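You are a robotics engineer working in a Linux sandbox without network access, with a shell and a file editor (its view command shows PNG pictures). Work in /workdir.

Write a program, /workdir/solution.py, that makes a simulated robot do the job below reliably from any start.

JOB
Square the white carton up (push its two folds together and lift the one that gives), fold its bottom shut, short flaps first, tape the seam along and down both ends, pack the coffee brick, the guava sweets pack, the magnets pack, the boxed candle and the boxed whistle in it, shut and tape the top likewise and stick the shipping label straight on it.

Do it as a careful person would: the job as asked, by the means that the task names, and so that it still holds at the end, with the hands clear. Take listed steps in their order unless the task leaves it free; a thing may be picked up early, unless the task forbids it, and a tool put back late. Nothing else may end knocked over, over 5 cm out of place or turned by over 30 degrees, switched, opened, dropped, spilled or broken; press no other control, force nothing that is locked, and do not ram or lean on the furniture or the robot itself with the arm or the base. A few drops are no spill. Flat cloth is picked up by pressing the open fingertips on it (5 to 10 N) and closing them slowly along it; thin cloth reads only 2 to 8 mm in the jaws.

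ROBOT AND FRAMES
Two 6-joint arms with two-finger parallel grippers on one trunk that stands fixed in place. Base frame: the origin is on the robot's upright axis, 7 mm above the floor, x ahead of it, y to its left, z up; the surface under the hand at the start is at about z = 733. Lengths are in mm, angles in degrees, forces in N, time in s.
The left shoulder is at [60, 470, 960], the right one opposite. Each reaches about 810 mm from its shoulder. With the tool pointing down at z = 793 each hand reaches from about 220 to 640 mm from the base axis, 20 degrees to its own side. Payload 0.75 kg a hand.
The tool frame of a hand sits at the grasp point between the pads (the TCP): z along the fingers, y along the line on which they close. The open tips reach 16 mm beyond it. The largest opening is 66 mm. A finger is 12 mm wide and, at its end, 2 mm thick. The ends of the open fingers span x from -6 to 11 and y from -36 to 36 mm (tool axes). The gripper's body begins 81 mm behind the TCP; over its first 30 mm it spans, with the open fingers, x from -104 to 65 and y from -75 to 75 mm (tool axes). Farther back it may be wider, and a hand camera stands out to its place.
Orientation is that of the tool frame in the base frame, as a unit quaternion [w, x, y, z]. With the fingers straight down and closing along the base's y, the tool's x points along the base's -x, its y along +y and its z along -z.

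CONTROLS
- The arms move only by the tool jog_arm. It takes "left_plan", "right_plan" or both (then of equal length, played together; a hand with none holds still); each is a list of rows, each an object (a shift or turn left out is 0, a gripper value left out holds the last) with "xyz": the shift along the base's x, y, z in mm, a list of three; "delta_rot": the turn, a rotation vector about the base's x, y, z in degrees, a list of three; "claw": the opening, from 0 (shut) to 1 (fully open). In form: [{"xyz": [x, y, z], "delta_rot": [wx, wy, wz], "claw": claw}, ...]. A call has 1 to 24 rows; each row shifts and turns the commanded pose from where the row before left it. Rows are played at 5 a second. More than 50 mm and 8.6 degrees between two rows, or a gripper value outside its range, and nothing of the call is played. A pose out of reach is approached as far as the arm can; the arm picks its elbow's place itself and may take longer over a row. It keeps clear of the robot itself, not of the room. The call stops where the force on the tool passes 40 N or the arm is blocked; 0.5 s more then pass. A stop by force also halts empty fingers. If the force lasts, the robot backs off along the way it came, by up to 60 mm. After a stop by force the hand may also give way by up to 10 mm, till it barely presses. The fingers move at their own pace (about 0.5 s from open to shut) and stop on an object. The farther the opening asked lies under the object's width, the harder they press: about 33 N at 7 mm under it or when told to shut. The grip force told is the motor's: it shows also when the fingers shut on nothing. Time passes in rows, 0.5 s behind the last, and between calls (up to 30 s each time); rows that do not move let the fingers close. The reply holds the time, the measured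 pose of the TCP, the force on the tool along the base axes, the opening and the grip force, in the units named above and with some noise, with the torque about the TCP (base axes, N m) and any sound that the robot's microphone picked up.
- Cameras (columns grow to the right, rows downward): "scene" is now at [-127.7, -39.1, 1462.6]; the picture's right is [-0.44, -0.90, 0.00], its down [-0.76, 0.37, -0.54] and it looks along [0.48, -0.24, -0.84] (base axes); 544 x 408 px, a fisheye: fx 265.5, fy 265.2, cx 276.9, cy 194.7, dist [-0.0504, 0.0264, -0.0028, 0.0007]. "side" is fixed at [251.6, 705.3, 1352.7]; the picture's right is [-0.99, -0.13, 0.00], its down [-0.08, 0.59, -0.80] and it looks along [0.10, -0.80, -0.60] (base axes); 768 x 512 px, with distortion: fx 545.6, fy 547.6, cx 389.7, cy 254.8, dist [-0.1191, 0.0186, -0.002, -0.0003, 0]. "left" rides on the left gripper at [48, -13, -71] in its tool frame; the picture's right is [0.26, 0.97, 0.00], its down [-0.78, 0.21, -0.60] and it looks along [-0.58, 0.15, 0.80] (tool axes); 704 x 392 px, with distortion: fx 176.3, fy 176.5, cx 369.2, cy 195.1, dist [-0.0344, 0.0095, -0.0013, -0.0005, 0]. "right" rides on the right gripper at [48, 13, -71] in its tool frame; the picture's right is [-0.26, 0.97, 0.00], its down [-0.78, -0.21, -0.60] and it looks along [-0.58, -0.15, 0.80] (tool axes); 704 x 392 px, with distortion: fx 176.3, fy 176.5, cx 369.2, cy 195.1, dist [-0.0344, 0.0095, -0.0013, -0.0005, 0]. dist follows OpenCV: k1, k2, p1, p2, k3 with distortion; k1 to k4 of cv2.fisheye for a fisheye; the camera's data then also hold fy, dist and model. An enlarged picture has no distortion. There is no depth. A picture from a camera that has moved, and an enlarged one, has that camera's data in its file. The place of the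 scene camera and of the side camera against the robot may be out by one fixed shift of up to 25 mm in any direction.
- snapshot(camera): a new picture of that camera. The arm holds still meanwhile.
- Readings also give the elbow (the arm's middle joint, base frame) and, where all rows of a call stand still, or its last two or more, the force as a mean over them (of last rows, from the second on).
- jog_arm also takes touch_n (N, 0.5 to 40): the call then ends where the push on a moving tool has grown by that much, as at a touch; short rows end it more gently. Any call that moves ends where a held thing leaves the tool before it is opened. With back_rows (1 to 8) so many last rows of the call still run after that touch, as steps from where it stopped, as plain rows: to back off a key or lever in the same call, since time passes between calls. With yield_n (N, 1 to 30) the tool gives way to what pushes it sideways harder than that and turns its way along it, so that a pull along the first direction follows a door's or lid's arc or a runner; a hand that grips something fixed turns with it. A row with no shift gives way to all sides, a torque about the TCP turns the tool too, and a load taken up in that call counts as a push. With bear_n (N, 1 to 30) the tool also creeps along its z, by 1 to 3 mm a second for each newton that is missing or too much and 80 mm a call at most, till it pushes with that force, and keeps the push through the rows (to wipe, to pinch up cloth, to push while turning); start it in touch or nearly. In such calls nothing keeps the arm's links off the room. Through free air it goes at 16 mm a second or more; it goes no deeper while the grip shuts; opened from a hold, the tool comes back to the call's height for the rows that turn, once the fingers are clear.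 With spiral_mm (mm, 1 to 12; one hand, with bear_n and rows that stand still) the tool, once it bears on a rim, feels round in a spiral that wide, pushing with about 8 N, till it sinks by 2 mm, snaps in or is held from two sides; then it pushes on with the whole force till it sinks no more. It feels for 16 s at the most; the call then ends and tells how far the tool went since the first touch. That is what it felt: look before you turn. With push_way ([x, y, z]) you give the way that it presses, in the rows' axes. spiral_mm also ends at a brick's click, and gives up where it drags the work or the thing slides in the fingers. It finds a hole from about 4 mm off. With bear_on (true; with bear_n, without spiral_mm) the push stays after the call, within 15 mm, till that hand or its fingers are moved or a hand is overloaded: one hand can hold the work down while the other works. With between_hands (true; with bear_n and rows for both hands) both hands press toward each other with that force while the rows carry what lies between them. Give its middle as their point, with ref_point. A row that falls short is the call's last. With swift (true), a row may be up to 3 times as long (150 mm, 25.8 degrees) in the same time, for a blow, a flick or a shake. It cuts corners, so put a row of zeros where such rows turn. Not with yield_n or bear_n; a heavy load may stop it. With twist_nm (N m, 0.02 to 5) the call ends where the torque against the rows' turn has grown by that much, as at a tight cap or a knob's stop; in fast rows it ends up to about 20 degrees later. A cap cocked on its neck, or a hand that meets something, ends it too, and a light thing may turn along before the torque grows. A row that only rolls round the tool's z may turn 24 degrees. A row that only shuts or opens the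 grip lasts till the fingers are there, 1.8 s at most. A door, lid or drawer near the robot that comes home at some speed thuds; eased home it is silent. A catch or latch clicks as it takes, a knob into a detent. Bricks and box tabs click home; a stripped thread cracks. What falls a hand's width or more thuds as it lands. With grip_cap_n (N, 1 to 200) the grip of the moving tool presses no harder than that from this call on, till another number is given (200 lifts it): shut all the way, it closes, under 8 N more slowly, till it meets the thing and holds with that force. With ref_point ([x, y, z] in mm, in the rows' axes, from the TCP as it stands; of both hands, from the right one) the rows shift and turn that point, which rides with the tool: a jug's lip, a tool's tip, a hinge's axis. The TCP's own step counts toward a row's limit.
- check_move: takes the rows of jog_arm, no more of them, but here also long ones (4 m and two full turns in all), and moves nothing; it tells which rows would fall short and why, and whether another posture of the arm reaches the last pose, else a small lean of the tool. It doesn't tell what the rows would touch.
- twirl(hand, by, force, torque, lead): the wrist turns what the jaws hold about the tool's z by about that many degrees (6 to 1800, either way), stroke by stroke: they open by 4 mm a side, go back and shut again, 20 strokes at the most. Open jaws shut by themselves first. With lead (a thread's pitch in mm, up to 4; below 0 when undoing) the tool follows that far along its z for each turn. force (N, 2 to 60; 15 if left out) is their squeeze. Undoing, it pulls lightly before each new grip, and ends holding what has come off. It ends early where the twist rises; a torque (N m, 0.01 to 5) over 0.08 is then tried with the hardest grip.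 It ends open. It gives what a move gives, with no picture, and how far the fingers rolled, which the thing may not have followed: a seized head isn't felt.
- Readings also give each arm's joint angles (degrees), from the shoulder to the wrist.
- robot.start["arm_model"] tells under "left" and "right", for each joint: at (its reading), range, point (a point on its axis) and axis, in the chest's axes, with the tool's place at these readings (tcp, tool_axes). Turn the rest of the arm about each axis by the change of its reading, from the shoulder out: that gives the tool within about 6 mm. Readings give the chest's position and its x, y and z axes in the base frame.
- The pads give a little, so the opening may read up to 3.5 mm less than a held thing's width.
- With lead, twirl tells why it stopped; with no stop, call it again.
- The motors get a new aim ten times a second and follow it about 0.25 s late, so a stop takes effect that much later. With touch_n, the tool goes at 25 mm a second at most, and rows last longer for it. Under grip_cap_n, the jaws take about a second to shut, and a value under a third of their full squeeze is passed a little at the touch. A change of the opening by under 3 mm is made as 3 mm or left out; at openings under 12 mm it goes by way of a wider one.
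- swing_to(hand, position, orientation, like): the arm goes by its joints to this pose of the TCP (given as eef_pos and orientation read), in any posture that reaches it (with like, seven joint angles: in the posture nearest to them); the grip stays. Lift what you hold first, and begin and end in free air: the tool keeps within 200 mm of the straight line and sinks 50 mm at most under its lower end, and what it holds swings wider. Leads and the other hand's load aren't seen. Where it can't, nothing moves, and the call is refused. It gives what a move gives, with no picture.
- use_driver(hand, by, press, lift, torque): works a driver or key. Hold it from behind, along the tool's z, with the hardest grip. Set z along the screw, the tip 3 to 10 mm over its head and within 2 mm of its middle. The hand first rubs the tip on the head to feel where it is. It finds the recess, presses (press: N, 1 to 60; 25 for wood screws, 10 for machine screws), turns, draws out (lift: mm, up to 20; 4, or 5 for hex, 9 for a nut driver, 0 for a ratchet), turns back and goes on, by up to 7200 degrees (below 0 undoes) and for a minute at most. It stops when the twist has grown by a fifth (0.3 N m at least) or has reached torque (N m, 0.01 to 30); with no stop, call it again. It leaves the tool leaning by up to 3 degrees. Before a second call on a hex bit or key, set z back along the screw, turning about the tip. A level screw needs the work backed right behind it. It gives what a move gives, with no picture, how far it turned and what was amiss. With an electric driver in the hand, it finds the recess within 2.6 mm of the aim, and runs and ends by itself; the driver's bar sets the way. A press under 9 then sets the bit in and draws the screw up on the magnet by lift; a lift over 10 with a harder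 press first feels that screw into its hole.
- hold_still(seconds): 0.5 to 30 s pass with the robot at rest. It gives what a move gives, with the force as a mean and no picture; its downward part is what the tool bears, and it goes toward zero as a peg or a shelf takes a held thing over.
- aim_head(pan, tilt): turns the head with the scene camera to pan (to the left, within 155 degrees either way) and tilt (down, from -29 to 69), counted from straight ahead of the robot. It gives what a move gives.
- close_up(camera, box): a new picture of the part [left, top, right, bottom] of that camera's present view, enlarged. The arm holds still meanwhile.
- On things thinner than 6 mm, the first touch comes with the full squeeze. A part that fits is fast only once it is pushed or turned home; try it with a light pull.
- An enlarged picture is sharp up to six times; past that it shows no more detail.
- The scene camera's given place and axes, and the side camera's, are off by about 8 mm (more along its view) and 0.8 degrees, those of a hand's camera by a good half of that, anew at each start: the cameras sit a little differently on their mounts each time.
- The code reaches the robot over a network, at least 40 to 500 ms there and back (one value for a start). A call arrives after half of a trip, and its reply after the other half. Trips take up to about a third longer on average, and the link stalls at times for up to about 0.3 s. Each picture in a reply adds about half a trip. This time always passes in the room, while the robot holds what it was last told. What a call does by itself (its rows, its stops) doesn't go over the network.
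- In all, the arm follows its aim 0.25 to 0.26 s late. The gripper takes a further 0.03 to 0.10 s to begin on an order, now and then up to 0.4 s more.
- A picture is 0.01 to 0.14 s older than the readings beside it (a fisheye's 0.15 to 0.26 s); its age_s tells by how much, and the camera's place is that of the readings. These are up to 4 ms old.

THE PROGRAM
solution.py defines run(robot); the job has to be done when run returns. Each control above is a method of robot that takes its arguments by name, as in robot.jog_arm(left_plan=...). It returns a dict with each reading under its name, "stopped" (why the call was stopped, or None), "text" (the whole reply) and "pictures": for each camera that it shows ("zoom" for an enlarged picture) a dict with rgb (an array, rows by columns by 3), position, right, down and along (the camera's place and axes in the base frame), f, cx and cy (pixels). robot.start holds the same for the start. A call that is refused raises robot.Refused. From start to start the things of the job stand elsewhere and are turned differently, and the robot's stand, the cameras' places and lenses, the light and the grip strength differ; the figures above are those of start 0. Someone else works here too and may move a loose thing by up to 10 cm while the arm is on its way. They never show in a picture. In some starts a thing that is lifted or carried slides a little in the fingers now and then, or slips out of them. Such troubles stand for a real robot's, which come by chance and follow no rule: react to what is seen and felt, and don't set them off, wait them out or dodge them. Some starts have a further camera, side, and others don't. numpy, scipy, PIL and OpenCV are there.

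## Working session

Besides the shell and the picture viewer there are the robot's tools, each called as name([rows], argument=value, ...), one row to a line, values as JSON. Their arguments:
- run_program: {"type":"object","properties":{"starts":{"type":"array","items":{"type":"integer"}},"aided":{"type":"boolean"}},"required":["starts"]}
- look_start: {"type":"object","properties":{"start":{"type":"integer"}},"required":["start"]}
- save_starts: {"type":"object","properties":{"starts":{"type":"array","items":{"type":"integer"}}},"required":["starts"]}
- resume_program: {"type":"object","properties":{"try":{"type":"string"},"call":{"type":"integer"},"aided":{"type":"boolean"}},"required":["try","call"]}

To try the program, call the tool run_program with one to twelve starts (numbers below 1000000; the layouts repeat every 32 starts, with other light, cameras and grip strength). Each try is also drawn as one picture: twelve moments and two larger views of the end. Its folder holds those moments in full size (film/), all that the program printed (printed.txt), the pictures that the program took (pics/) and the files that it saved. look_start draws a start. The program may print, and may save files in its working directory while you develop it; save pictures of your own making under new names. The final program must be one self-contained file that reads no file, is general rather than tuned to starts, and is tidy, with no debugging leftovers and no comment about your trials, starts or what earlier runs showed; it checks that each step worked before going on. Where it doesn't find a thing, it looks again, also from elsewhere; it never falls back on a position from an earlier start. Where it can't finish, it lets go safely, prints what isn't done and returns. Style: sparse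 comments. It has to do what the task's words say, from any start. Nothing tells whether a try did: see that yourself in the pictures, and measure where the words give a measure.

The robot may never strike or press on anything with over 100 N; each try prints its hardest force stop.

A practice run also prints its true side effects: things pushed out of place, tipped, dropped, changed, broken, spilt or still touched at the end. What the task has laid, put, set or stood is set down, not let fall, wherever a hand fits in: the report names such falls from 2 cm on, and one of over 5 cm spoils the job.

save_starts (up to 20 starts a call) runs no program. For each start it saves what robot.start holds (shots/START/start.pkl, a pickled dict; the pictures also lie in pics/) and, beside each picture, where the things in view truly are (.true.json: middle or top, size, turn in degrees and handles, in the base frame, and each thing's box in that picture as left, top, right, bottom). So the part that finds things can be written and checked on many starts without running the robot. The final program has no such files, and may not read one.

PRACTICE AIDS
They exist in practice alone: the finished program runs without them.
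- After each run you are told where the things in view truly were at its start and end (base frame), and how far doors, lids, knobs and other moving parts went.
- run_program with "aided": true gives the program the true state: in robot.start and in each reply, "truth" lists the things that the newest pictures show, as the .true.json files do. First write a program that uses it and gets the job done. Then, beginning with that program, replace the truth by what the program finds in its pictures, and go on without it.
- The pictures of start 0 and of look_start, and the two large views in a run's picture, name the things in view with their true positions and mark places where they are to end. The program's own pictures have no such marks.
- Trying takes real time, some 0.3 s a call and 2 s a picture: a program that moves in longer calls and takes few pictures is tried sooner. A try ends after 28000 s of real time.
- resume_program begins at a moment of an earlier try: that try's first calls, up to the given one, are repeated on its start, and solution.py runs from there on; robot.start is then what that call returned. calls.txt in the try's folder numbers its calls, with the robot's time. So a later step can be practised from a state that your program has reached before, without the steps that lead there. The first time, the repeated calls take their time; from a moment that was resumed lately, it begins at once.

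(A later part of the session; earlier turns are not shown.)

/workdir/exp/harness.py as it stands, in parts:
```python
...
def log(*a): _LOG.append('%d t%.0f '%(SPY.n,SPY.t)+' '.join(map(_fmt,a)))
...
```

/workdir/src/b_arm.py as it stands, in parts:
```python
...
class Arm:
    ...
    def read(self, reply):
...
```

View /workdir/view/m.png

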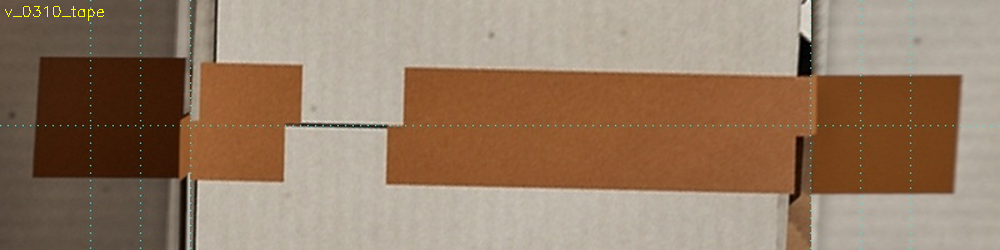

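```bash
cd /workdir && cat > tools/snap.py <<'EOF'
import sys,glob,re
n=0
for p in sys.argv[1:]:
  for d in sorted(glob.glob(f'/workdir/runs/{p}*')):
    L=open(d+'/log.txt').read().split('\n'); on=False
    for i,l in enumerate(L):
        if 'aim (-138' in l: on=True; n+=1; pre=l
        if 'aim (142' in l or 'TROUBLE' in l: on=False
        if on and 'snap' in l: print(d[-11:],l[:4],l[l.index('heard'):][7:-2],'|',re.sub(r'.*aim','',L[i+1])[:75],'| pre',pre[pre.index('true'):][:32])
print(n)
EOF
python3 tools/snap.py 09 10 11; grep -h -A1 "rip" runs/110*/log.txt | grep "aim (-128" | sed -E 's/.*read/read/' | cut -c1-64
```

```text
090_start32 384  rip, snap |  (128 0 -36) read (126 1 -42) true (142 11 -44) F (15 -4 -6) 17.40 (1 2 -1) | pre true (-136 1 -42) F (-2 -6 -6) 1
090_start39 314  snap |  (128 0 -36) read (129 -3 -41) true (142 5 -48) F (13 -3 -5) 16.60 (0 0 -1) | pre true (-140 -1 -49) F (-1 0 0) 15
090_start39 413  snap |  (128 0 -36) read (128 -2 -40) true (139 3 -46) F (14 -3 -5) 16.80 (2 1 0) | pre true (-137 -2 -48) F (1 0 0) 15.
090_start41 394  rip, snap |  (128 0 -36) read (128 -3 -40) true (136 2 -45) F (13 -5 -7) 16.00 (6 0 2) | pre true (-138 0 -47) F (-2 -2 0) 15
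090_start41 520  rip, snap |  (128 0 -36) read (126 -2 -42) true (132 2 -44) F (14 -4 -6) 16.00 (13 -3 5 | pre true (-136 2 -40) F (-4 -7 -6) 1
090_start42 357  snap |  (128 0 -36) read (133 0 -44) true (147 8 -59) F (19 -4 -6) 15.60 (-4 6 -1) | pre true (-132 -2 -45) F (-1 -2 -10)
090_start46 302  snap |  (128 0 -36) read (129 1 -43) true (143 13 -50) F (15 -4 -6) 16.00 (-2 2 -1 | pre true (-133 4 -45) F (-2 -1 0) 15
090_start46 404  snap |  (128 0 -36) read (131 -2 -40) true (146 16 -47) F (14 -5 -6) 16.00 (-2 2 - | pre true (-136 -1 -44) F (-1 -1 0) 1
090_start46 538  snap |  (128 0 -36) read (129 -1 -42) true (147 27 -50) F (15 -4 -6) 16.40 (-8 0 - | pre true (-135 -1 -41) F (-2 -7 -6) 
090_start47 327  rip, snap |  (128 0 -36) read (130 0 -41) true (138 5 -43) F (14 -4 -6) 15.60 (9 0 5) | pre true (-135 1 -40) F (-2 -6 -6) 1
090_start48 298  snap |  (128 0 -36) read (128 -1 -43) true (143 11 -48) F (15 -4 -6) 16.60 (0 0 -1 | pre true (-136 2 -43) F (-4 -7 -6) 1
090_start48 398  rip, snap |  (128 0 -36) read (128 -2 -40) true (141 8 -44) F (15 -5 -6) 16.00 (0 -1 0) | pre true (-135 1 -43) F (-2 -5 -7) 1
090_start48 502  rip, snap |  (128 0 -36) read (129 0 -39) true (137 3 -40) F (16 -6 -5) 16.10 (3 -2 1) | pre true (-137 1 -43) F (-3 -6 -6) 1
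091_start34 273  snap |  (128 0 -36) read (129 0 -44) true (140 8 -50) F (14 -4 -7) 16.40 (0 0 0) | pre true (-136 -1 -43) F (-1 -5 -5) 
091_start34 574  rip, snap, rip, snap, rip, rip |  (-128 0 -8) read (-127 1 -9) true (-134 -1 -12) F (-5 -2 -10) 16.00 (0 0 - | pre true (-139 1 -49) F (-1 -1 -1) 1
091_start34 594  snap |  (128 0 -36) read (130 0 -43) true (141 11 -48) F (15 -3 -8) 16.60 (0 0 -1) | pre true (-139 1 -49) F (-1 -1 -1) 1
091_start35 232  snap, rip, snap |  (128 0 -36) read (128 -2 -42) true (140 3 -48) F (15 -4 -6) 15.50 (0 2 1) | pre true (-135 -2 -37) F (-1 -2 -11)
091_start35 337  rip, snap |  (128 0 -36) read (133 -1 -37) true (144 7 -46) F (14 -3 -5) 16.30 (-2 3 -1 | pre true (-134 2 -42) F (-1 -6 -6) 1
091_start35 446  rip, snap |  (128 0 -36) read (131 -1 -42) true (139 7 -48) F (15 -3 -5) 15.50 (-2 0 0) | pre true (-136 0 -40) F (-2 -5 -6) 1
091_start35 551  snap |  (128 0 -36) read (131 0 -43) true (143 9 -51) F (15 -2 -6) 15.90 (-1 1 -1) | pre true (-137 1 -38) F (-2 -6 -8) 1
091_start37 242  rip, snap |  (128 0 -36) read (123 -2 -43) true (131 -1 -45) F (14 -4 -6) 16.80 (15 -4  | pre true (-137 3 -41) F (-2 -6 -6) 1
091_start37 352  snap |  (128 0 -36) read (120 -1 -41) true (124 2 -40) F (13 -6 -8) 16.00 (27 -4 1 | pre true (-136 1 -42) F (-2 -7 -6) 1
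091_start37 478  rip, snap |  (128 0 -36) read (126 0 -41) true (132 8 -40) F (12 -6 -6) 15.50 (16 3 7) | pre true (-138 1 -45) F (-2 -4 -8) 1
091_start44 331  rip, snap |  (128 0 -36) read (126 -3 -41) true (135 -2 -43) F (13 -4 -6) 15.80 (8 1 2) | pre true (-137 -1 -50) F (-1 2 -6) 1
091_start44 461  rip, snap |  (128 0 -36) read (130 -1 -40) true (141 7 -43) F (12 -2 -6) 15.80 (1 1 -1) | pre true (-139 -3 -46) F (-3 -6 -6) 
091_start44 814  rip, snap, rip, snap, rip, rip |  (-128 0 -8) read (-127 -1 -5) true (-133 -1 -8) F (-3 -1 -11) 15.60 (0 0 - | pre true (-141 -1 -52) F (0 2 -7) 15
091_start44 837  snap |  (128 0 -36) read (129 1 -43) true (140 2 -48) F (14 -2 -7) 16.00 (0 0 -1) | pre true (-141 -1 -52) F (0 2 -7) 15
091_start44 912  rip, snap, rip, rip |  (-128 0 -8) read (-127 -2 -3) true (-135 -3 -8) F (-4 -1 -10) 16.00 (-1 0  | pre true (-140 1 -54) F (-2 -4 -8) 1
091_start44 935  rip, snap |  (128 0 -36) read (131 -1 -41) true (140 4 -43) F (12 -3 -7) 16.00 (-1 0 -1 | pre true (-140 1 -54) F (-2 -4 -8) 1
091_start45 266  rip, snap |  (128 0 -36) read (129 -3 -39) true (142 8 -45) F (15 -4 -6) 16.70 (-1 0 -1 | pre true (-138 -4 -36) F (-1 -6 -7) 
091_start45 380  rip, snap |  (128 0 -36) read (129 -2 -40) true (142 12 -46) F (15 -4 -4) 16.50 (-2 1 0 | pre true (-138 -1 -44) F (-2 -6 -7) 
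091_start45 494  rip, snap |  (128 0 -36) read (128 -3 -39) true (142 11 -44) F (13 -3 -6) 16.50 (-1 1 - | pre true (-137 0 -43) F (-1 -5 -7) 1
091_start45 605  rip, snap |  (128 0 -36) read (129 -1 -39) true (141 8 -44) F (14 -4 -5) 16.70 (-1 0 -1 | pre true (-136 -3 -44) F (-1 -6 -6) 
091_start49 265  snap |  (128 0 -36) read (130 -1 -39) true (149 27 -47) F (16 -4 -6) 16.80 (-1 2 - | pre true (-135 2 -42) F (-2 -1 -10) 
091_start49 397  snap |  (128 0 -36) read (127 -1 -42) true (143 16 -51) F (15 -4 -4) 16.20 (3 2 0) | pre true (-135 0 -49) F (-2 -3 -3) 1
091_start52 214  rip, snap |  (128 0 -36) read (131 0 -44) true (142 6 -50) F (17 -4 -5) 16.00 (1 1 0) | pre true (-139 -3 -47) F (0 -3 -2) 1
091_start52 322  rip, snap |  (128 0 -36) read (130 -1 -42) true (144 12 -47) F (16 -6 -6) 16.60 (0 1 -2 | pre true (-134 -1 -40) F (-2 -2 -10)
091_start52 421  snap |  (128 0 -36) read (130 0 -44) true (148 32 -48) F (14 -3 -6) 16.40 (-1 2 -1 | pre true (-134 0 -47) F (-2 -6 -8) 1
091_start52 513  snap, rip, rip, rip |  (-35 0 12) read (-38 1 9) true (-31 4 11) F (-5 3 1) 15.10 (0 1 -1) | pre true (-135 2 -46) F (-1 -6 -8) 1
091_start52 528  snap |  (128 0 -36) read (128 0 -42) true (146 31 -46) F (16 -4 -4) 15.70 (3 -1 2) | pre true (-135 2 -46) F (-1 -6 -8) 1
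091_start52 838  rip, snap |  (128 0 -36) read (130 -2 -42) true (141 4 -46) F (16 -3 -7) 16.90 (0 0 -1) | pre true (-135 -2 -43) F (-2 -4 -11)
091_start52 917  rip, snap, rip, snap, rip, rip |  (-128 0 -8) read (-132 1 -9) true (-136 3 -10) F (-7 0 -12) 16.20 (0 0 -1) | pre true (-134 6 -47) F (0 -3 -6) 15
091_start52 939  rip, snap |  (128 0 -36) read (131 -1 -43) true (145 11 -49) F (16 -2 -8) 16.60 (-1 2 - | pre true (-134 6 -47) F (0 -3 -6) 15
091_start52 1041 rip, snap |  (128 0 -36) read (128 -3 -29) true (145 35 -35) F (5 1 3) 15.80 (-1 2 -1) | pre true (-136 2 -47) F (-2 -3 -3) 1
091_start52 1151 snap |  (128 0 -36) read (132 -2 -38) true (144 17 -41) F (17 -4 -5) 16.00 (0 0 -1 | pre true (-137 -4 -39) F (0 0 -11) 1
091_start53 257  snap |  (128 0 -36) read (124 -3 -43) true (145 25 -51) F (15 -4 -6) 17.20 (0 -1 - | pre true (-137 3 -35) F (-1 -5 -8) 1
091_start53 367  snap |  (128 0 -36) read (124 -2 -36) true (143 25 -43) F (14 -4 -5) 16.90 (8 0 -1 | pre true (-139 0 -34) F (-1 -3 -9) 1
091_start57 212  rip, snap |  (128 0 -36) read (131 0 -41) true (144 8 -45) F (15 -3 -7) 16.40 (0 3 0) | pre true (-138 5 -51) F (-1 -4 -4) 1
091_start57 313  rip, snap |  (128 0 -36) read (130 -2 -42) true (141 7 -45) F (14 -3 -6) 15.70 (-2 1 0) | pre true (-137 -3 -38) F (-2 -7 -7) 
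091_start57 420  snap |  (128 0 -36) read (130 0 -43) true (142 12 -47) F (14 -3 -6) 16.40 (-2 2 -1 | pre true (-134 1 -41) F (-2 -6 -8) 1
091_start57 524  rip, snap |  (128 0 -36) read (130 0 -44) true (141 11 -46) F (15 -4 -6) 16.10 (-2 0 0) | pre true (-134 2 -41) F (-2 -6 -7) 1
092_start65 232  snap |  (128 0 -36) read (125 -3 -42) true (141 3 -49) F (13 -4 -6) 14.80 (-2 0 0) | pre true (-133 0 -47) F (-2 -2 -1) 1
092_start65 339  snap |  (128 0 -36) read (130 0 -43) true (141 6 -51) F (15 -4 -6) 16.00 (-3 1 0) | pre true (-136 -2 -47) F (-3 -7 -7) 
092_start67 291  snap |  (128 0 -36) read (130 -1 -43) true (141 7 -49) F (15 -3 -6) 16.20 (-2 1 -1 | pre true (-138 -1 -46) F (-2 -6 -6) 
092_start67 548  snap |  (128 0 -36) read (129 0 -44) true (146 21 -51) F (13 -2 -7) 16.70 (-2 1 0) | pre true (-139 -2 -47) F (-2 -1 0) 1
092_start68 221  rip, snap |  (128 0 -36) read (131 0 -42) true (143 3 -47) F (16 -3 -4) 15.60 (-1 2 0) | pre true (-135 0 -40) F (0 0 -10) 14
092_start68 523  rip, snap, rip, snap, rip, rip |  (-128 0 -8) read (-127 -1 -4) true (-134 -3 -8) F (-6 0 -11) 15.60 (-2 0 - | pre true (-137 1 -52) F (-1 1 -8) 15
092_start68 546  rip, snap |  (128 0 -36) read (130 -1 -43) true (143 10 -47) F (16 -4 -8) 16.10 (-1 0 0 | pre true (-137 1 -52) F (-1 1 -8) 15
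092_start69 228  rip, snap |  (128 0 -36) read (120 -4 -31) true (138 28 -38) F (5 0 -1) 16.70 (10 -2 7) | pre true (-136 3 -34) F (0 -4 -9) 16
092_start69 362  snap |  (128 0 -36) read (123 -4 -32) true (140 35 -31) F (11 -4 -4) 16.70 (13 3 1 | pre true (-135 3 -43) F (-4 -7 -7) 1
092_start69 467  snap |  (128 0 -36) read (127 -2 -36) true (136 7 -33) F (10 -6 -6) 16.70 (9 2 4) | pre true (-138 1 -47) F (-5 -6 -8) 1
092_start70 322  rip, snap |  (128 0 -36) read (128 -3 -39) true (142 4 -42) F (14 -3 -7) 16.40 (2 1 0) | pre true (-137 2 -43) F (-1 -6 -7) 1
092_start71 283  snap |  (128 0 -36) read (125 -1 -44) true (145 26 -52) F (13 -3 -5) 17.20 (-1 0 - | pre true (-137 3 -44) F (0 -1 -9) 15
092_start71 393  snap |  (128 0 -36) read (126 -2 -50) true (149 27 -58) F (15 -2 -4) 17.00 (-3 1 - | pre true (-136 3 -35) F (-2 -1 -9) 1
092_start71 701  rip, snap, rip, snap |  (128 0 -36) read (123 -1 -42) true (144 15 -50) F (13 -1 -7) 17.80 (-1 0 0 | pre true (-142 -3 -46) F (-1 3 -1) 1
092_start73 343  rip, snap |  (128 0 -36) read (130 -2 -41) true (142 6 -46) F (13 -3 -7) 15.70 (-2 2 0) | pre true (-134 4 -43) F (-1 0 -9) 15
092_start73 606  snap |  (128 0 -36) read (131 0 -41) true (141 1 -47) F (15 -5 -7) 16.00 (-1 0 0) | pre true (-137 1 -45) F (-1 -4 -9) 1
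092_start74 301  snap |  (128 0 -36) read (132 0 -42) true (146 9 -52) F (15 -4 -6) 15.20 (-4 4 -1) | pre true (-133 1 -47) F (-2 -7 -7) 1
092_start74 581  rip, snap, rip, rip |  (-128 0 -8) read (-127 -4 -3) true (-132 -4 -9) F (-7 0 -12) 15.20 (-2 2 0 | pre true (-136 0 -53) F (-2 -1 -5) 1
092_start74 604  snap, rip, snap |  (128 0 -36) read (131 -1 -42) true (145 12 -53) F (15 -4 -6) 15.90 (-2 2 0 | pre true (-136 0 -53) F (-2 -1 -5) 1
092_start75 339  snap |  (128 0 -36) read (128 0 -45) true (142 10 -52) F (16 -4 -5) 16.10 (-1 0 0) | pre true (-135 2 -42) F (-2 -7 -8) 1
092_start75 610  snap, rip, snap |  (128 0 -36) read (129 0 -44) true (143 17 -52) F (15 -4 -8) 16.80 (-1 0 0) | pre true (-135 1 -43) F (-2 -5 -10) 
093_start77 266  snap |  (129 -5 -42) read (127 -1 -51) true (141 10 -54) F (13 -5 -6) 15.80 (0 0 - | pre true (-136 0 -35) F (-1 -6 -7) 1
093_start77 396  rip, snap |  (131 -5 -42) read (130 0 -50) true (142 7 -54) F (15 -4 -5) 15.80 (-1 1 0) | pre true (-138 1 -42) F (-1 0 -8) 15
093_start77 765  snap |  (129 -5 -42) read (129 1 -47) true (140 0 -50) F (14 -2 -6) 16.20 (0 0 -1) | pre true (-139 -4 -43) F (-1 -5 -10)
093_start79 268  snap |  (129 -5 -42) read (130 -3 -49) true (144 9 -55) F (14 -4 -5) 16.60 (-2 3 - | pre true (-137 3 -42) F (-2 -3 -9) 1
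093_start80 330  snap |  (126 -5 -42) read (125 -2 -46) true (146 27 -52) F (15 -6 -5) 16.50 (1 1 1 | pre true (-138 0 -45) F (-1 -1 -7) 1
093_start80 648  rip, snap, rip, snap, rip, rip |  (-128 0 -8) read (-125 0 -7) true (-136 -1 -14) F (-3 1 -11) 17.10 (0 0 -1 | pre true (-138 -2 -50) F (-1 -4 -7) 
093_start80 669  snap |  (129 -5 -42) read (126 0 -47) true (140 5 -54) F (13 -4 -7) 17.10 (0 0 -1) | pre true (-138 -2 -50) F (-1 -4 -7) 
093_start81 240  snap |  (132 -5 -42) read (131 -4 -48) true (140 11 -51) F (15 -4 -6) 15.40 (0 1 - | pre true (-134 2 -41) F (-2 -1 -10) 
093_start81 586  snap, rip, snap |  (129 -5 -42) read (131 -2 -49) true (141 -1 -53) F (14 -2 -7) 15.70 (-1 0  | pre true (-139 -3 -49) F (-1 -5 -8) 
093_start82 220  snap |  (121 -5 -42) read (124 -3 -48) true (140 22 -49) F (13 -3 -5) 16.20 (5 -2  | pre true (-138 -1 -44) F (-2 -7 -5) 
093_start82 334  snap |  (121 -5 -42) read (125 -1 -49) true (147 19 -54) F (12 -2 -6) 17.20 (-6 1  | pre true (-139 1 -48) F (-1 -2 -2) 1
093_start82 450  snap |  (121 -5 -42) read (121 -1 -49) true (137 21 -52) F (14 -5 -6) 15.80 (-6 -7 | pre true (-136 2 -46) F (-2 -4 -7) 1
093_start82 858  snap |  (129 -5 -42) read (129 1 -49) true (141 0 -51) F (14 -3 -7) 15.50 (-1 0 0) | pre true (-135 -1 -39) F (-1 -3 -8) 
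093_start83 228  snap |  (132 -5 -42) read (128 -4 -47) true (138 1 -51) F (14 -4 -6) 15.10 (4 0 3) | pre true (-134 1 -47) F (-1 -2 -3) 1
093_start83 500  rip, snap, rip, snap |  (131 -5 -42) read (130 -1 -49) true (140 5 -55) F (13 -2 -8) 13.30 (-1 1 0 | pre true (-138 -2 -49) F (0 0 -7) 15
093_start85 219  snap |  (121 -5 -42) read (125 0 -52) true (147 25 -52) F (16 -3 -6) 17.20 (-2 2 - | pre true (-135 -1 -37) F (-2 -6 -7) 
093_start85 334  snap |  (121 -5 -42) read (126 -1 -51) true (147 25 -51) F (16 -3 -5) 16.60 (-2 1  | pre true (-136 2 -43) F (-1 -2 -9) 1
093_start85 437  snap |  (140 -5 4) read (138 -5 -3) true (144 -7 0) F (13 -6 -6) 15.60 (-2 2 -1) | pre true (-136 0 -39) F (0 -2 -9) 15
093_start85 443  snap |  (129 -5 -42) read (130 -5 -49) true (144 9 -47) F (15 -5 -7) 15.80 (-3 2 - | pre true (-136 0 -39) F (0 -2 -9) 15
093_start86 378  snap |  (122 -5 -42) read (122 -2 -47) true (142 17 -51) F (12 -5 -6) 17.50 (-4 -3 | pre true (-136 3 -39) F (-3 -6 -7) 1
093_start86 712  rip, rip, snap, rip |  (120 0 12) read (122 8 2) true (129 11 8) F (-5 3 -2) 16.30 (0 -1 -1) | pre true (-137 1 -37) F (-2 -6 -9) 1
093_start86 722  snap |  (122 -5 -42) read (120 -1 -48) true (141 7 -52) F (13 -4 -8) 17.70 (0 -1 - | pre true (-137 1 -37) F (-2 -6 -9) 1
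094_start84 547  rip, snap, rip, rip |  (-128 0 -8) read (-126 0 -10) true (-133 1 -15) F (-5 -1 -12) 16.20 (-1 1  | pre true (-138 0 -58) F (-1 2 0) 15.
094_start88 627  rip, snap, rip, rip |  (-128 0 -8) read (-126 2 -4) true (-134 3 -8) F (-4 0 -11) 17.10 (-1 0 -1) | pre true (-136 6 -58) F (-1 -5 -7) 1
094_start89 543  rip, snap, rip, snap, rip, rip |  (-128 0 -8) read (-129 -1 -6) true (-135 0 -9) F (-5 -2 -11) 15.60 (0 -1 - | pre true (-137 -1 -50) F (-1 -3 -10)
110_start90 533  rip, snap, rip, snap, rip |  (-128 0 -22) read (-127 0 -20) true (-136 9 -22) F (-6 -2 -12) 13.70 (-2 - | pre true (-140 6 -50) F (0 -5 -8) 12
110_start90 547  snap, rip |  (120 0 12) read (121 6 5) true (124 8 11) F (-7 2 -3) 12.70 (-2 -1 -1) | pre true (-140 6 -50) F (0 -5 -8) 12
110_start90 549  snap |  (142 -5 -12) read (143 -2 -10) true (148 1 -8) F (-8 3 -2) 12.70 (-2 -1 -1 | pre true (-140 6 -50) F (0 -5 -8) 12
110_start92 665  rip, snap, rip |  (-128 0 -22) read (-127 -3 -19) true (-133 -1 -22) F (-4 0 -11) 12.50 (-1  | pre true (-140 -1 -58) F (-1 -3 -6) 
110_start93 512  rip, snap, rip, snap, rip |  (-128 0 -22) read (-133 -3 -21) true (-133 1 -20) F (-7 0 -11) 12.60 (-1 1 | pre true (-134 -1 -49) F (0 -6 -9) 1
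110_start94 595  rip, snap, rip |  (-128 0 -22) read (-132 1 -22) true (-135 -4 -24) F (-6 0 -11) 11.30 (-1 0 | pre true (-137 -5 -54) F (-1 1 -10) 
110_start95 537  rip, snap, rip, snap, rip |  (-128 0 -22) read (-123 1 -17) true (-135 2 -25) F (-5 0 -11) 12.90 (0 1 - | pre true (-138 0 -51) F (-1 -3 -11) 
110_start96 287  rip, rip, snap, rip |  (120 0 12) read (118 2 7) true (121 6 11) F (-6 4 -1) 12.50 (1 3 0) | pre true (-138 4 -50) F (-3 -6 -7) 1
110_start97 558  rip, snap, rip |  (-128 0 -22) read (-130 0 -20) true (-134 0 -23) F (-7 0 -12) 11.70 (-1 0  | pre true (-135 -2 -51) F (-1 -5 -11)
110_start99 637  rip, rip, snap, rip |  (-128 0 -22) read (-122 0 -23) true (-134 1 -30) F (-6 0 -11) 14.30 (-1 0  | pre true (-135 1 -56) F (0 -2 -1) 12
142
read (-128 -1 -14) true (-139 7 -13) F (-5 -2 -11) 14.30 (2 -3 0
read (-113 -1 9) true (-113 7 17) F (0 -2 -9) 12.60 (2 -3 0)
read (-127 0 -20) true (-136 9 -22) F (-6 -2 -12) 13.70 (-2 -2 -
read (-127 -1 -6) true (-138 10 -7) F (-5 -1 -11) 13.70 (-2 -2 -
read (-128 -2 -18) true (-135 4 -17) F (-4 -1 -12) 13.30 (-2 -1 
read (-130 0 -23) true (-133 6 -25) F (-6 -1 -10) 12.20 (-1 1 0)
read (-130 0 -9) true (-133 3 -10) F (-6 -2 -10) 12.20 (-1 1 0)
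read (-126 -1 -19) true (-135 2 -23) F (-5 -1 -10) 13.70 (0 0 -1
read (-125 -1 -3) true (-134 3 -8) F (-4 -1 -10) 13.90 (0 0 -1)
read (-127 -3 -19) true (-133 -1 -22) F (-4 0 -11) 12.50 (-1 0 -
read (-128 -3 -4) true (-133 -1 -8) F (-5 -1 -10) 12.50 (-1 0 -1
read (-133 2 -25) true (-133 4 -26) F (-6 -1 -10) 12.60 (0 1 -1)
read (-133 2 -11) true (-132 6 -11) F (-7 -1 -10) 12.60 (0 1 -1)
read (-133 -3 -21) true (-133 1 -20) F (-7 0 -11) 12.60 (-1 1 -1
read (-133 -3 -7) true (-134 3 -7) F (-9 0 -12) 12.60 (-1 1 -1)
read (-131 1 -25) true (-135 3 -27) F (-8 -1 -10) 12.50 (0 0 -1)
read (-131 1 -11) true (-135 3 -13) F (-7 -2 -11) 12.50 (0 0 -1)
read (-132 1 -22) true (-135 -4 -24) F (-6 0 -11) 11.30 (-1 0 0)
read (-132 1 -9) true (-134 -3 -11) F (-6 0 -11) 11.30 (-1 0 0)
read (-126 2 -18) true (-134 11 -23) F (-6 -1 -11) 13.70 (0 0 0)
read (-125 3 -5) true (-135 10 -10) F (-4 0 -10) 13.70 (0 0 0)
read (-123 1 -17) true (-135 2 -25) F (-5 0 -11) 12.90 (0 1 -1)
read (-122 1 -2) true (-133 4 -10) F (-4 1 -10) 12.90 (0 1 -1)
read (-130 1 -27) true (-136 5 -26) F (-5 -1 -10) 13.40 (2 -1 -1
read (-129 -1 -12) true (-136 3 -12) F (-5 -1 -10) 13.40 (2 -1 -
read (-131 2 -20) true (-131 11 -22) F (-6 -2 -10) 11.70 (-1 2 -
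read (-130 2 -8) true (-133 9 -10) F (-7 -2 -10) 11.70 (-1 2 -1)
read (-130 0 -20) true (-134 0 -23) F (-7 0 -12) 11.70 (-1 0 0)
read (-130 0 -6) true (-133 0 -9) F (-7 -1 -11) 11.90 (-1 0 0)
read (-125 0 -20) true (-134 7 -23) F (-5 0 -10) 14.10 (-1 0 -1)
read (-124 -1 -5) true (-134 7 -9) F (-6 -2 -10) 14.10 (-1 0 -1)
read (-125 -1 -14) true (-133 1 -19) F (-5 -2 -11) 13.20 (-1 1 0
read (-122 0 -23) true (-134 1 -30) F (-6 0 -11) 14.30 (-1 0 -1)
read (-122 0 -10) true (-134 1 -17) F (-5 0 -11) 14.30 (-1 0 -1)
```

```bash
cd /workdir && ls && wc -l src/*.py && cat /tmp/fuzz.txt | sed -E 's/[0-9]+: [0-9]+c; //g' | tail -30; ps aux | grep dryall | head
```

```text
exp
old
pics
runs
shots
solution.py
src
start0
tools
view
   129 src/a_geometry.py
   290 src/b_arm.py
    82 src/c_camera.py
   156 src/d_calib.py
   214 src/e_room.py
   166 src/f_fit.py
   168 src/g_sight.py
    49 src/l_places.py
   235 src/m_job.py
   108 src/n_square.py
   187 src/o_carry.py
   114 src/p_flaps.py
   333 src/r_tape.py
   254 src/s_pack.py
    95 src/t_label.py
   140 src/u_main.py
  2720 total
agent    22924  0.0  0.0   4320  2644 ?        S    12:12   0:00 grep dryall
```

```bash
cd /workdir && cat src/r_tape.py
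```

```text
# ---------------------------------------------------------------- taping

GUN_BOXES = [((-88, -17, 24), (128, 24, 48)), ((66, 0, 29), (176, 128, 58))]
GUN_SPHERES = np.array([(x, -17, 29, 20) for x in range(-140, -20, 22)]
                       + [(36 + 28 * cos(a), 8 + 28 * sin(a), 29, 33) for a in range(0, 360, 60)]
                       + [(141, -52, 15, 16), (141, -52, 43, 16), (110, -40, 29, 32)])
ROLLER = vec(141, -52, 29)
ROLLER_RADIUS = 12.0
DEEP_WIDTH = 19.5  # the fingers are hollow behind their pads


def handle_grip(x, z, slant=0):
    """The tool in the gun's frame (x to the roller, z up from its side plate)."""
    return pose([x, -17, z], ry(-slant) @ rx(180)) @ pose([-3.5, 0, -6.6])


TIP_GRIP, SAGGED_GRIP, DEEP_GRIP = handle_grip(-46, 17), handle_grip(-50, 16, 47), handle_grip(-65, -28)
END_GRIP = fingertip([-120, -17, 36], np.eye(3))


def gun_spheres(*grips):
    return np.vstack([Arm.held] + [np.c_[apply(inv(grip), GUN_SPHERES[:, :3]), GUN_SPHERES[:, 3]] for grip in grips])


def hold_gun(arm, *grips):
    arm.held = gun_spheres(*grips)
    arm.load = (4, apply(inv(grips[0]), [20, -5, 25])) if grips else None


def way_to_handle(job, grip, height):
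    """Joints high over a grip, and the poses from there down: ahead of the platform, as the gun needs it, and straight."""
    edge = apply(job.platform[0], job.platform[1] / 2)
    ahead = max(0, edge[0] + 135 - grip[0, 3])

    def way(lean):
        stations = (1.7, ahead, height), (1.2, ahead, 60), (1, ahead, 0), (1, 0, 0), (1.2, 0, 60)
        return [shifted(grip @ pose(R=rx(lean * k)), vec(x, 0, z)) for k, x, z in stations]

    (lean,), q = easiest(job.body.right, way, [(12, -12, 18, -18)], [], 50, enough=4)
    return q, *way(lean)


def gun_distance(job, T):
    return norm(offset(T, job.gun_home) * [1, 1, 1, 2, 2, 2]) + 10 * acos(T[2, 2])


def gun_rests(job):
    """Free places for the tape gun that are nearer to how it lay at first than it is now, the nearest first."""
    corners, boxes = np.vstack([solid.pieces[:, 0] for solid in GUN_SOLIDS]), job.room("tape gun")[1:]
    spots = [job.gun_home[:2, 3], job.gun[:2, 3], *itertools.product(range(360, 600, 70), range(-500, 100, 90))]
    turns = [job.gun_home[:3, :3] @ rz(turn) @ rx(roll) for turn in range(0, 360, 45) for roll in (0, 30, -30, 90, -90)]
    rests = [pose([*spot, job.table + 5 - (corners @ R[2]).min()], R) for spot in spots for R in turns]
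    for T in sorted(rests, key=partial(gun_distance, job)):
        centres = apply(T, GUN_SPHERES[:, :3])
        free = gaps(centres, GUN_SPHERES[:, 3], boxes).min() > 25 and job.inland(centres[6:]).min() > 10
        if (free or T is rests[0]) and gun_distance(job, T) < 0.8 * gun_distance(job, job.gun):
            yield T


def right_gun(job):
    """Takes a fallen tape gun by whichever faces of its handle a hand gets at, and lays it down in a better way."""
    body, boxes = job.body, job.room("tape gun")

    def grip(x, roll, slant, turn, lean=0):
        return pose([x, -17, 29], rx(roll + lean) @ ry(slant) @ rz(turn) @ rx(180)) @ pose([-3.5, 0, 0])

    def way(gun, *hold):
        T = gun @ grip(*hold)
        return [backed(T, 70), T, shifted(T, 170 * Z)]

    def plans():
        choices = (-60, -85), range(0, 360, 90), (0, -25, 25, -50, 50), (0, 180), (0, -15, 15)
        roll_box = job.gun @ pose(GUN_BOXES[1][0]), vec(*GUN_BOXES[1][1])
        lifts = sorted(((np.abs(hold) @ [0.05, 0, 0.1, 0, 0.2] - min(score, 6), arm, hold, q) for arm in body.arms
                        for score, hold, q in ranked(arm, partial(way, job.gun), choices, boxes + [roll_box], 56) if score > -3), key=lambda lift: lift[0])
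        for rest in gun_rests(job):
            for _, arm, hold, q in lifts[:40]:
                if any(score > -3 and q[4] * there[4] > 0 for score, _, there in ranked(arm, partial(way, rest, *hold[:4]), [], boxes, 44)):
                    yield rest, arm, hold, q
        raise Failed("no hand gets at the fallen tape gun")

    rest, arm, hold, q = next(plans())
    log("plan gun", arm.name, hold, ii(offset(job.gun_home, job.gun)), ii(offset(job.gun_home, rest)))
    job.park(body.other(arm))
    job.fly((arm, q, 56))
    before, at, over = way(job.see_gun(arm), *hold)
    body.line(arm, before, backed(at, 35), step=15)
    body.settle(arm)
    body.line(arm, at, step=6, learn=False)
    body.grip(arm, 0, grip_cap_n=200)
    if not 15 < arm.width < 40:
        raise Failed("the tape gun's handle is not in the fingers")
    T, job.gun = grip(*hold[:4]), None
    arm.held = gun_spheres(T, T @ pose(R=ry(-47 * cos(hold[1] + hold[3]))))
    body.line(arm, over, step=10, learn=False)
    before, at, over = way(rest, *hold[:4])
    job.fly((arm, [over, at, before], None))
    with suppress(Failed):  # it may meet the table early
        body.line(arm, shifted(at, 35 * Z), step=7, learn=False)
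        body.line(arm, shifted(at, 4 * Z), step=3, learn=False)
    body.play(Stroke(arm, [arm.aim] * 8, np.linspace(arm.width - 4, 46, 8)), learn=False)
    arm.held, job.gun = Arm.held, rest
    body.line(arm, before)


def ready_gun(job, within):
    left_at, now = job.gun, job.see_gun(anywhere=True)
    if left_at is not None and gun_distance(job, left_at) < 35 and job.lies_flat(now):
        job.gun_home = now @ inv(left_at) @ job.gun_home  # it belongs where someone else may have put it since
    for _ in range(5):
        if gun_distance(job, job.gun) < within:
            return
        right_gun(job)
        job.park()
        job.see_gun(*job.body.arms, anywhere=True)
        job.see_carton(anywhere=True)
    raise Failed("the tape gun does not lie where it was")


def pick_gun(job):
    body, right = job.body, job.body.right
    right.bends = (-1,)
    job.fly((right, way_to_handle(job, job.gun @ TIP_GRIP, 230)[0], 50))
    _, high, low, clear, grip, over = way_to_handle(job, job.see_gun(right) @ TIP_GRIP, 230)
    body.line(right, over)
    body.line(right, shifted(grip, 12 * Z), step=12)
    body.settle(right)
    body.grip(right, 32)
    body.line(right, grip, step=5)
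    body.settle(right, within=6, tries=2)
    body.grip(right, 0, grip_cap_n=200)
    if not 17 < right.width < 36:
        raise Failed("the tape gun's handle is not in the fingers")
    hold_gun(right, SAGGED_GRIP)
    body.line(right, clear, low, high, step=12)


def pass_gun(job):
    """The fingertips alone let the gun twist, so the left hand holds it while the right takes it deeper."""
    body, (left, right) = job.body, job.body.arms
    gun = pose([290, job.carton[1, 3] + 275, 1110], pointing(97, 0)) @ inv(DEEP_GRIP)
    job.fly((left, [backed(gun @ END_GRIP, 110), gun @ END_GRIP], OPENING), (right, [gun @ TIP_GRIP @ pose(R=ry(-11))], None))
    body.grip(right, 0, grip_cap_n=13)
    body.grip(right, 0, grip_cap_n=200)
    hold_gun(right, TIP_GRIP)
    body.line(right, gun @ TIP_GRIP)
    body.settle(left, right)
    gun = right.pose @ inv(job.see_held_gun(right, TIP_GRIP, (0, 20, 40)))
    body.line(left, backed(gun @ END_GRIP, 45), gun @ END_GRIP, step=15)
    body.settle(left)
    body.grip(left, 0, grip_cap_n=200)
    if not 17 < left.width < 28:
        raise Failed("the left hand did not get the tape gun")
    hold_gun(left, END_GRIP)
    hold_gun(right)
    body.play(Stroke(left, [left.aim] * 3), Stroke(right, [right.aim] * 3, 55))


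def take_gun_deep(job):
    body, (left, right) = job.body, job.body.arms
    for further in (0, 2, 4):
        gun = left.pose @ inv(job.see_held_gun(left, END_GRIP))
        way = [gun @ handle_grip(-73 - further, z) for z in (90, 10, -28)]  # past a post on the gun's side plate
        if norm(offset(right.pose, way[1])) > 60:
            job.fly((right, way, 50))
        body.line(right, *way[1:], step=8, width=42)
        body.settle(right, within=2.5, tries=2)
        body.grip(right, 28)
        body.line(right, gun @ DEEP_GRIP, step=5, learn=False)
        body.grip(right, 0, grip_cap_n=200)
        log("deep", right.width, ii(right.force))
        if 9 < right.width < 14 + further:
            break
        body.grip(right, 42)
    else:
        raise Failed("the right hand did not get the tape gun back")
    hold_gun(left)
    hold_gun(right, DEEP_GRIP)
    body.play(Stroke(left, [left.aim] * 3, OPENING), Stroke(right, [right.aim] * 3))
    body.line(left, backed(left.target, 80))


def press_seam(job, course):
    """The open left hand comes down astride the seam, and slides the carton till the right hand can follow a course over its lid."""
    body, (left, right) = job.body, job.body.arms

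    def in_reach(away, margin=7):
        return right.track(through([right.target] + [shifted(job.lid, away) @ shifted(T, margin * X) for T in course])) is not None

    def at(z):
        between_edges = FLAP / 2 * (sin(job.upper[3]) - sin(job.upper[1]))
        return job.lid @ fingertip([60, between_edges * (z > 0), z], pointing(180, 58))

    job.fly((left, [at(95), at(0)], OPENING))
    job.see_carton()
    body.line(left, at(80))
    body.settle(left)
    body.line(left, at(25), step=8, learn=False)
    body.line(left, at(0), step=6, push=pushing(-12 * Z))
    job.upper = np.full(4, 89.0 + sealed(job.upper))
    away = (job.places["work"] - place_of(job.carton)) * [1, 1, 0]
    away *= norm(away) > 25
    for _ in range(4):
        away = next(filter(in_reach, [away - by * job.lid[:3, 0] for by in range(0, 90, 8)]), away)
        if norm(away) < 3:
            break
        start = left.pose
        body.line(left, shifted(left.target, away), step=6, push=pushing(4 * unit(away) - 12 * Z))
        job.carton, away = shifted(job.carton, (left.pose - start)[:3, 3]), 0 * away
    job.see_carton(left, by=fit_flaps)
    if job.upper.min() < 75:
        raise Failed("a flap stands open beside the hand")
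    if not in_reach(0, margin=0):
        raise Failed("the tape gun does not reach along the seam")


def lay_tape(job):
    body, (left, right) = job.body, job.body.arms
    lid, grip, wall = moved_to(job.lid, job.places["work"]), DEEP_GRIP, HALF_LENGTH + BOARD / 2 + ROLLER_RADIUS

    def at(x, z, lean):
        return lid @ pose([x, 0, z], ry(lean) @ axes(Y, -X)) @ pose(-ROLLER) @ grip

    def roll(*places, push=None, step=4):
        push = push and pushing(lid[:3, :3] @ vec(push[0], 0, push[1]), apply(inv(grip), ROLLER))
        heard = body.line(right, *[at(*place) for place in places], step=step, push=push, learn=False)
        trace_gun(job, grip)
        return heard

    def corner(head, pitch, turn, z=0):
        return job.lid @ fingertip([100, -62, z], pointing(head, pitch, turn))

    def sight():
        """Under a load the handle rocks about its length, so that turn is not made up for."""
        body.settle(right, tries=3)
        with suppress(Failed):
            seen = job.see_held_gun(right, grip)
            return pose(ROLLER, rx(1 - offset(DEEP_GRIP, seen)[3])) @ pose(-ROLLER) @ seen
        return grip

    course = [(-wall - 50, 90, -15), (-wall - 15, -55, -20), (-wall, 25, 0), (100, 12, 10), (wall + 12, 22, 40), (wall + 6, -12, 50)]
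    job.fly((right, [at(*place) for place in course], None))
    press_seam(job, [inv(lid) @ at(*place) for place in course])
    lid = job.lid
    roll((-wall - 35, 40, -20), (-wall - 25, -55, -20), step=15)
    for force in (7, 9, 12):
        grip = sight()
        roll((-wall - 2, -55, -20))
        if "rip" in roll(*[(-wall + 8, -55, -20)] * 4, (-wall + 8, -22, -20), push=(force, 0)):
            break
        roll((-wall - 25, -22, -20), (-wall - 25, -55, -20), step=8)
    else:
        raise Failed("the tape does not stick to the carton")
    on_the_way = roll((-wall + 8, -8, -20), push=(force, 0))
    on_the_way += roll((-wall - 4, 0, -20), (-wall - 2, 28, -10), (-106, 26, 5), step=6)
    grip = sight()
    roll((-106, 12, 5), step=3)
    for force in 7, 10, 13:
        roll(*[(-106, 12, 5)] * 3, push=(0, -force))
        if right.force[2] > 3:
            break
    on_the_way += roll((-35, 12, 5), push=(0, -force), step=5)
    body.line(left, shifted(left.target, lid[:3, :3] @ vec(40, 0, 50)))
    sweep = right.track(through([right.target] + [at(*place) for place in course[3:]], 40, 14))
    choice, q = easiest(left, lambda *c: [corner(*c, 30), corner(*c)], [(100, 115, 130, 145), (20, 35), (-40, 0)],
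                        job.room("carton"), 0, [arm_spheres(right, q, 20) for q in sweep],
                        carton_boxes(job.carton, job.upper, job.lower))
    job.fly((left, q, 0))
    body.line(left, corner(*choice), step=6, learn=False)
    body.play(stroke(left, [corner(*choice)] * 2, push=pushing(-12 * Z)))
    on_the_way += roll((100, 12, 10), (120, 12, 20), push=(0, -force), step=7)
    lid = lid @ pose(-5 * Y)  # on this wall the gun twists toward the robot
    roll((120, 22, 20), *course[4:], step=6)
    heard, x = "", wall
    while heard.count("rip") < 2 and "snap" not in heard and x > wall - 20:  # no harder than it takes, or the gun twists off the seam
        rips = heard.count("rip")
        heard += roll((x, -12, 50), (x, -18 - 24 * rips, 50), push=(-4, 0), step=3)
        x -= 3 if heard.count("rip") == rips else 2
    for lean, force in (50, 3), (38, 4), (28, 5), (28, 9), (18, 9):
        if "snap" not in heard:
            heard += roll((x, -42, lean), push=(-force, 0))
    roll((wall + 25, -42, 30), (wall + 25, 70, 10), step=10)
    body.line(left, corner(*choice, 40))
    if "snap" in on_the_way:
        raise Failed("the tape tore")


def return_gun(job):
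    body, right = job.body, job.body.right
    if body.left.load:
        take_gun_deep(job)
    if not right.load:
        return
    grip = job.gun_home @ DEEP_GRIP
    q, high, low, clear, down, over = way_to_handle(job, shifted(grip, (job.table + TIP + 4 - grip[2, 3]) * Z), 200)
    hold_gun(right, DEEP_GRIP, handle_grip(-65, -28, 25) if right.width < DEEP_WIDTH else SAGGED_GRIP)
    job.fly((right, q, None))
    body.line(right, low, shifted(clear, 20 * Z), step=9)
    hold_gun(right)
    job.gun = job.gun_home
    body.line(right, clear, down, step=4, learn=False)
    body.play(Stroke(right, [right.aim] * 16, np.repeat([13, 16, 19, 22, 25, 28, 36, 44], 2)), learn=False)
    body.line(right, over, high)
    right.bends = Arm.bends
    job.see_gun(anywhere=True)


def face_ends(job):
    def facing(arm, roll, aside):
        return [job.lid @ pose(HALF_LENGTH * arm.side * X, rz(aside)) @ pose([108 * arm.side, 0, 80], pointing(90 + 90 * arm.side, 50, roll))]

    choices = (0, 90, 180, -90), (0, 25, -25)
    job.fly(*[(a, easiest(a, partial(facing, a), choices, job.room(), OPENING)[1], OPENING) for a in job.body.arms])


def seam_is_taped(job):
    """Even where it glares, tape is browner than the board beside it."""
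    job.see_carton()
    pictures = [job.look(camera, "tape", apply(job.lid, box_corners([290, 130, 120]))) for camera in CAMERAS]
    stretches = [((x, 0, 1), (x + 38, 0, 1)) for x in range(-114, 114, 38)]
    stretches += [((x, 0, z), (x, 0, z - 18)) for x in (-HALF_LENGTH - 4, HALF_LENGTH + 4) for z in (-12, -32)]

    def contrast(picture, stretch):
        points = apply(job.lid, np.linspace(*stretch, 6)[:, None] + np.outer([-10, 10, -44, 44], rz(-job.skew) @ Y))
        red, _, blue = np.float32(picture.sample(points)).T
        brown = np.median((red - blue) / (red + blue + 20), 1)
        return (brown[:2].mean() - brown[2:].mean()) * (picture.hidden(points).mean() < 0.3)

    trace_tape(job, pictures, [[contrast(picture, stretch) for stretch in stretches] for picture in pictures])
    covered = [max(contrast(picture, stretch) for picture in pictures) > 0.06 for stretch in stretches]
    if all(covered[:6]):
        job.upper = np.full(4, 90.0)
    return all(covered)
```

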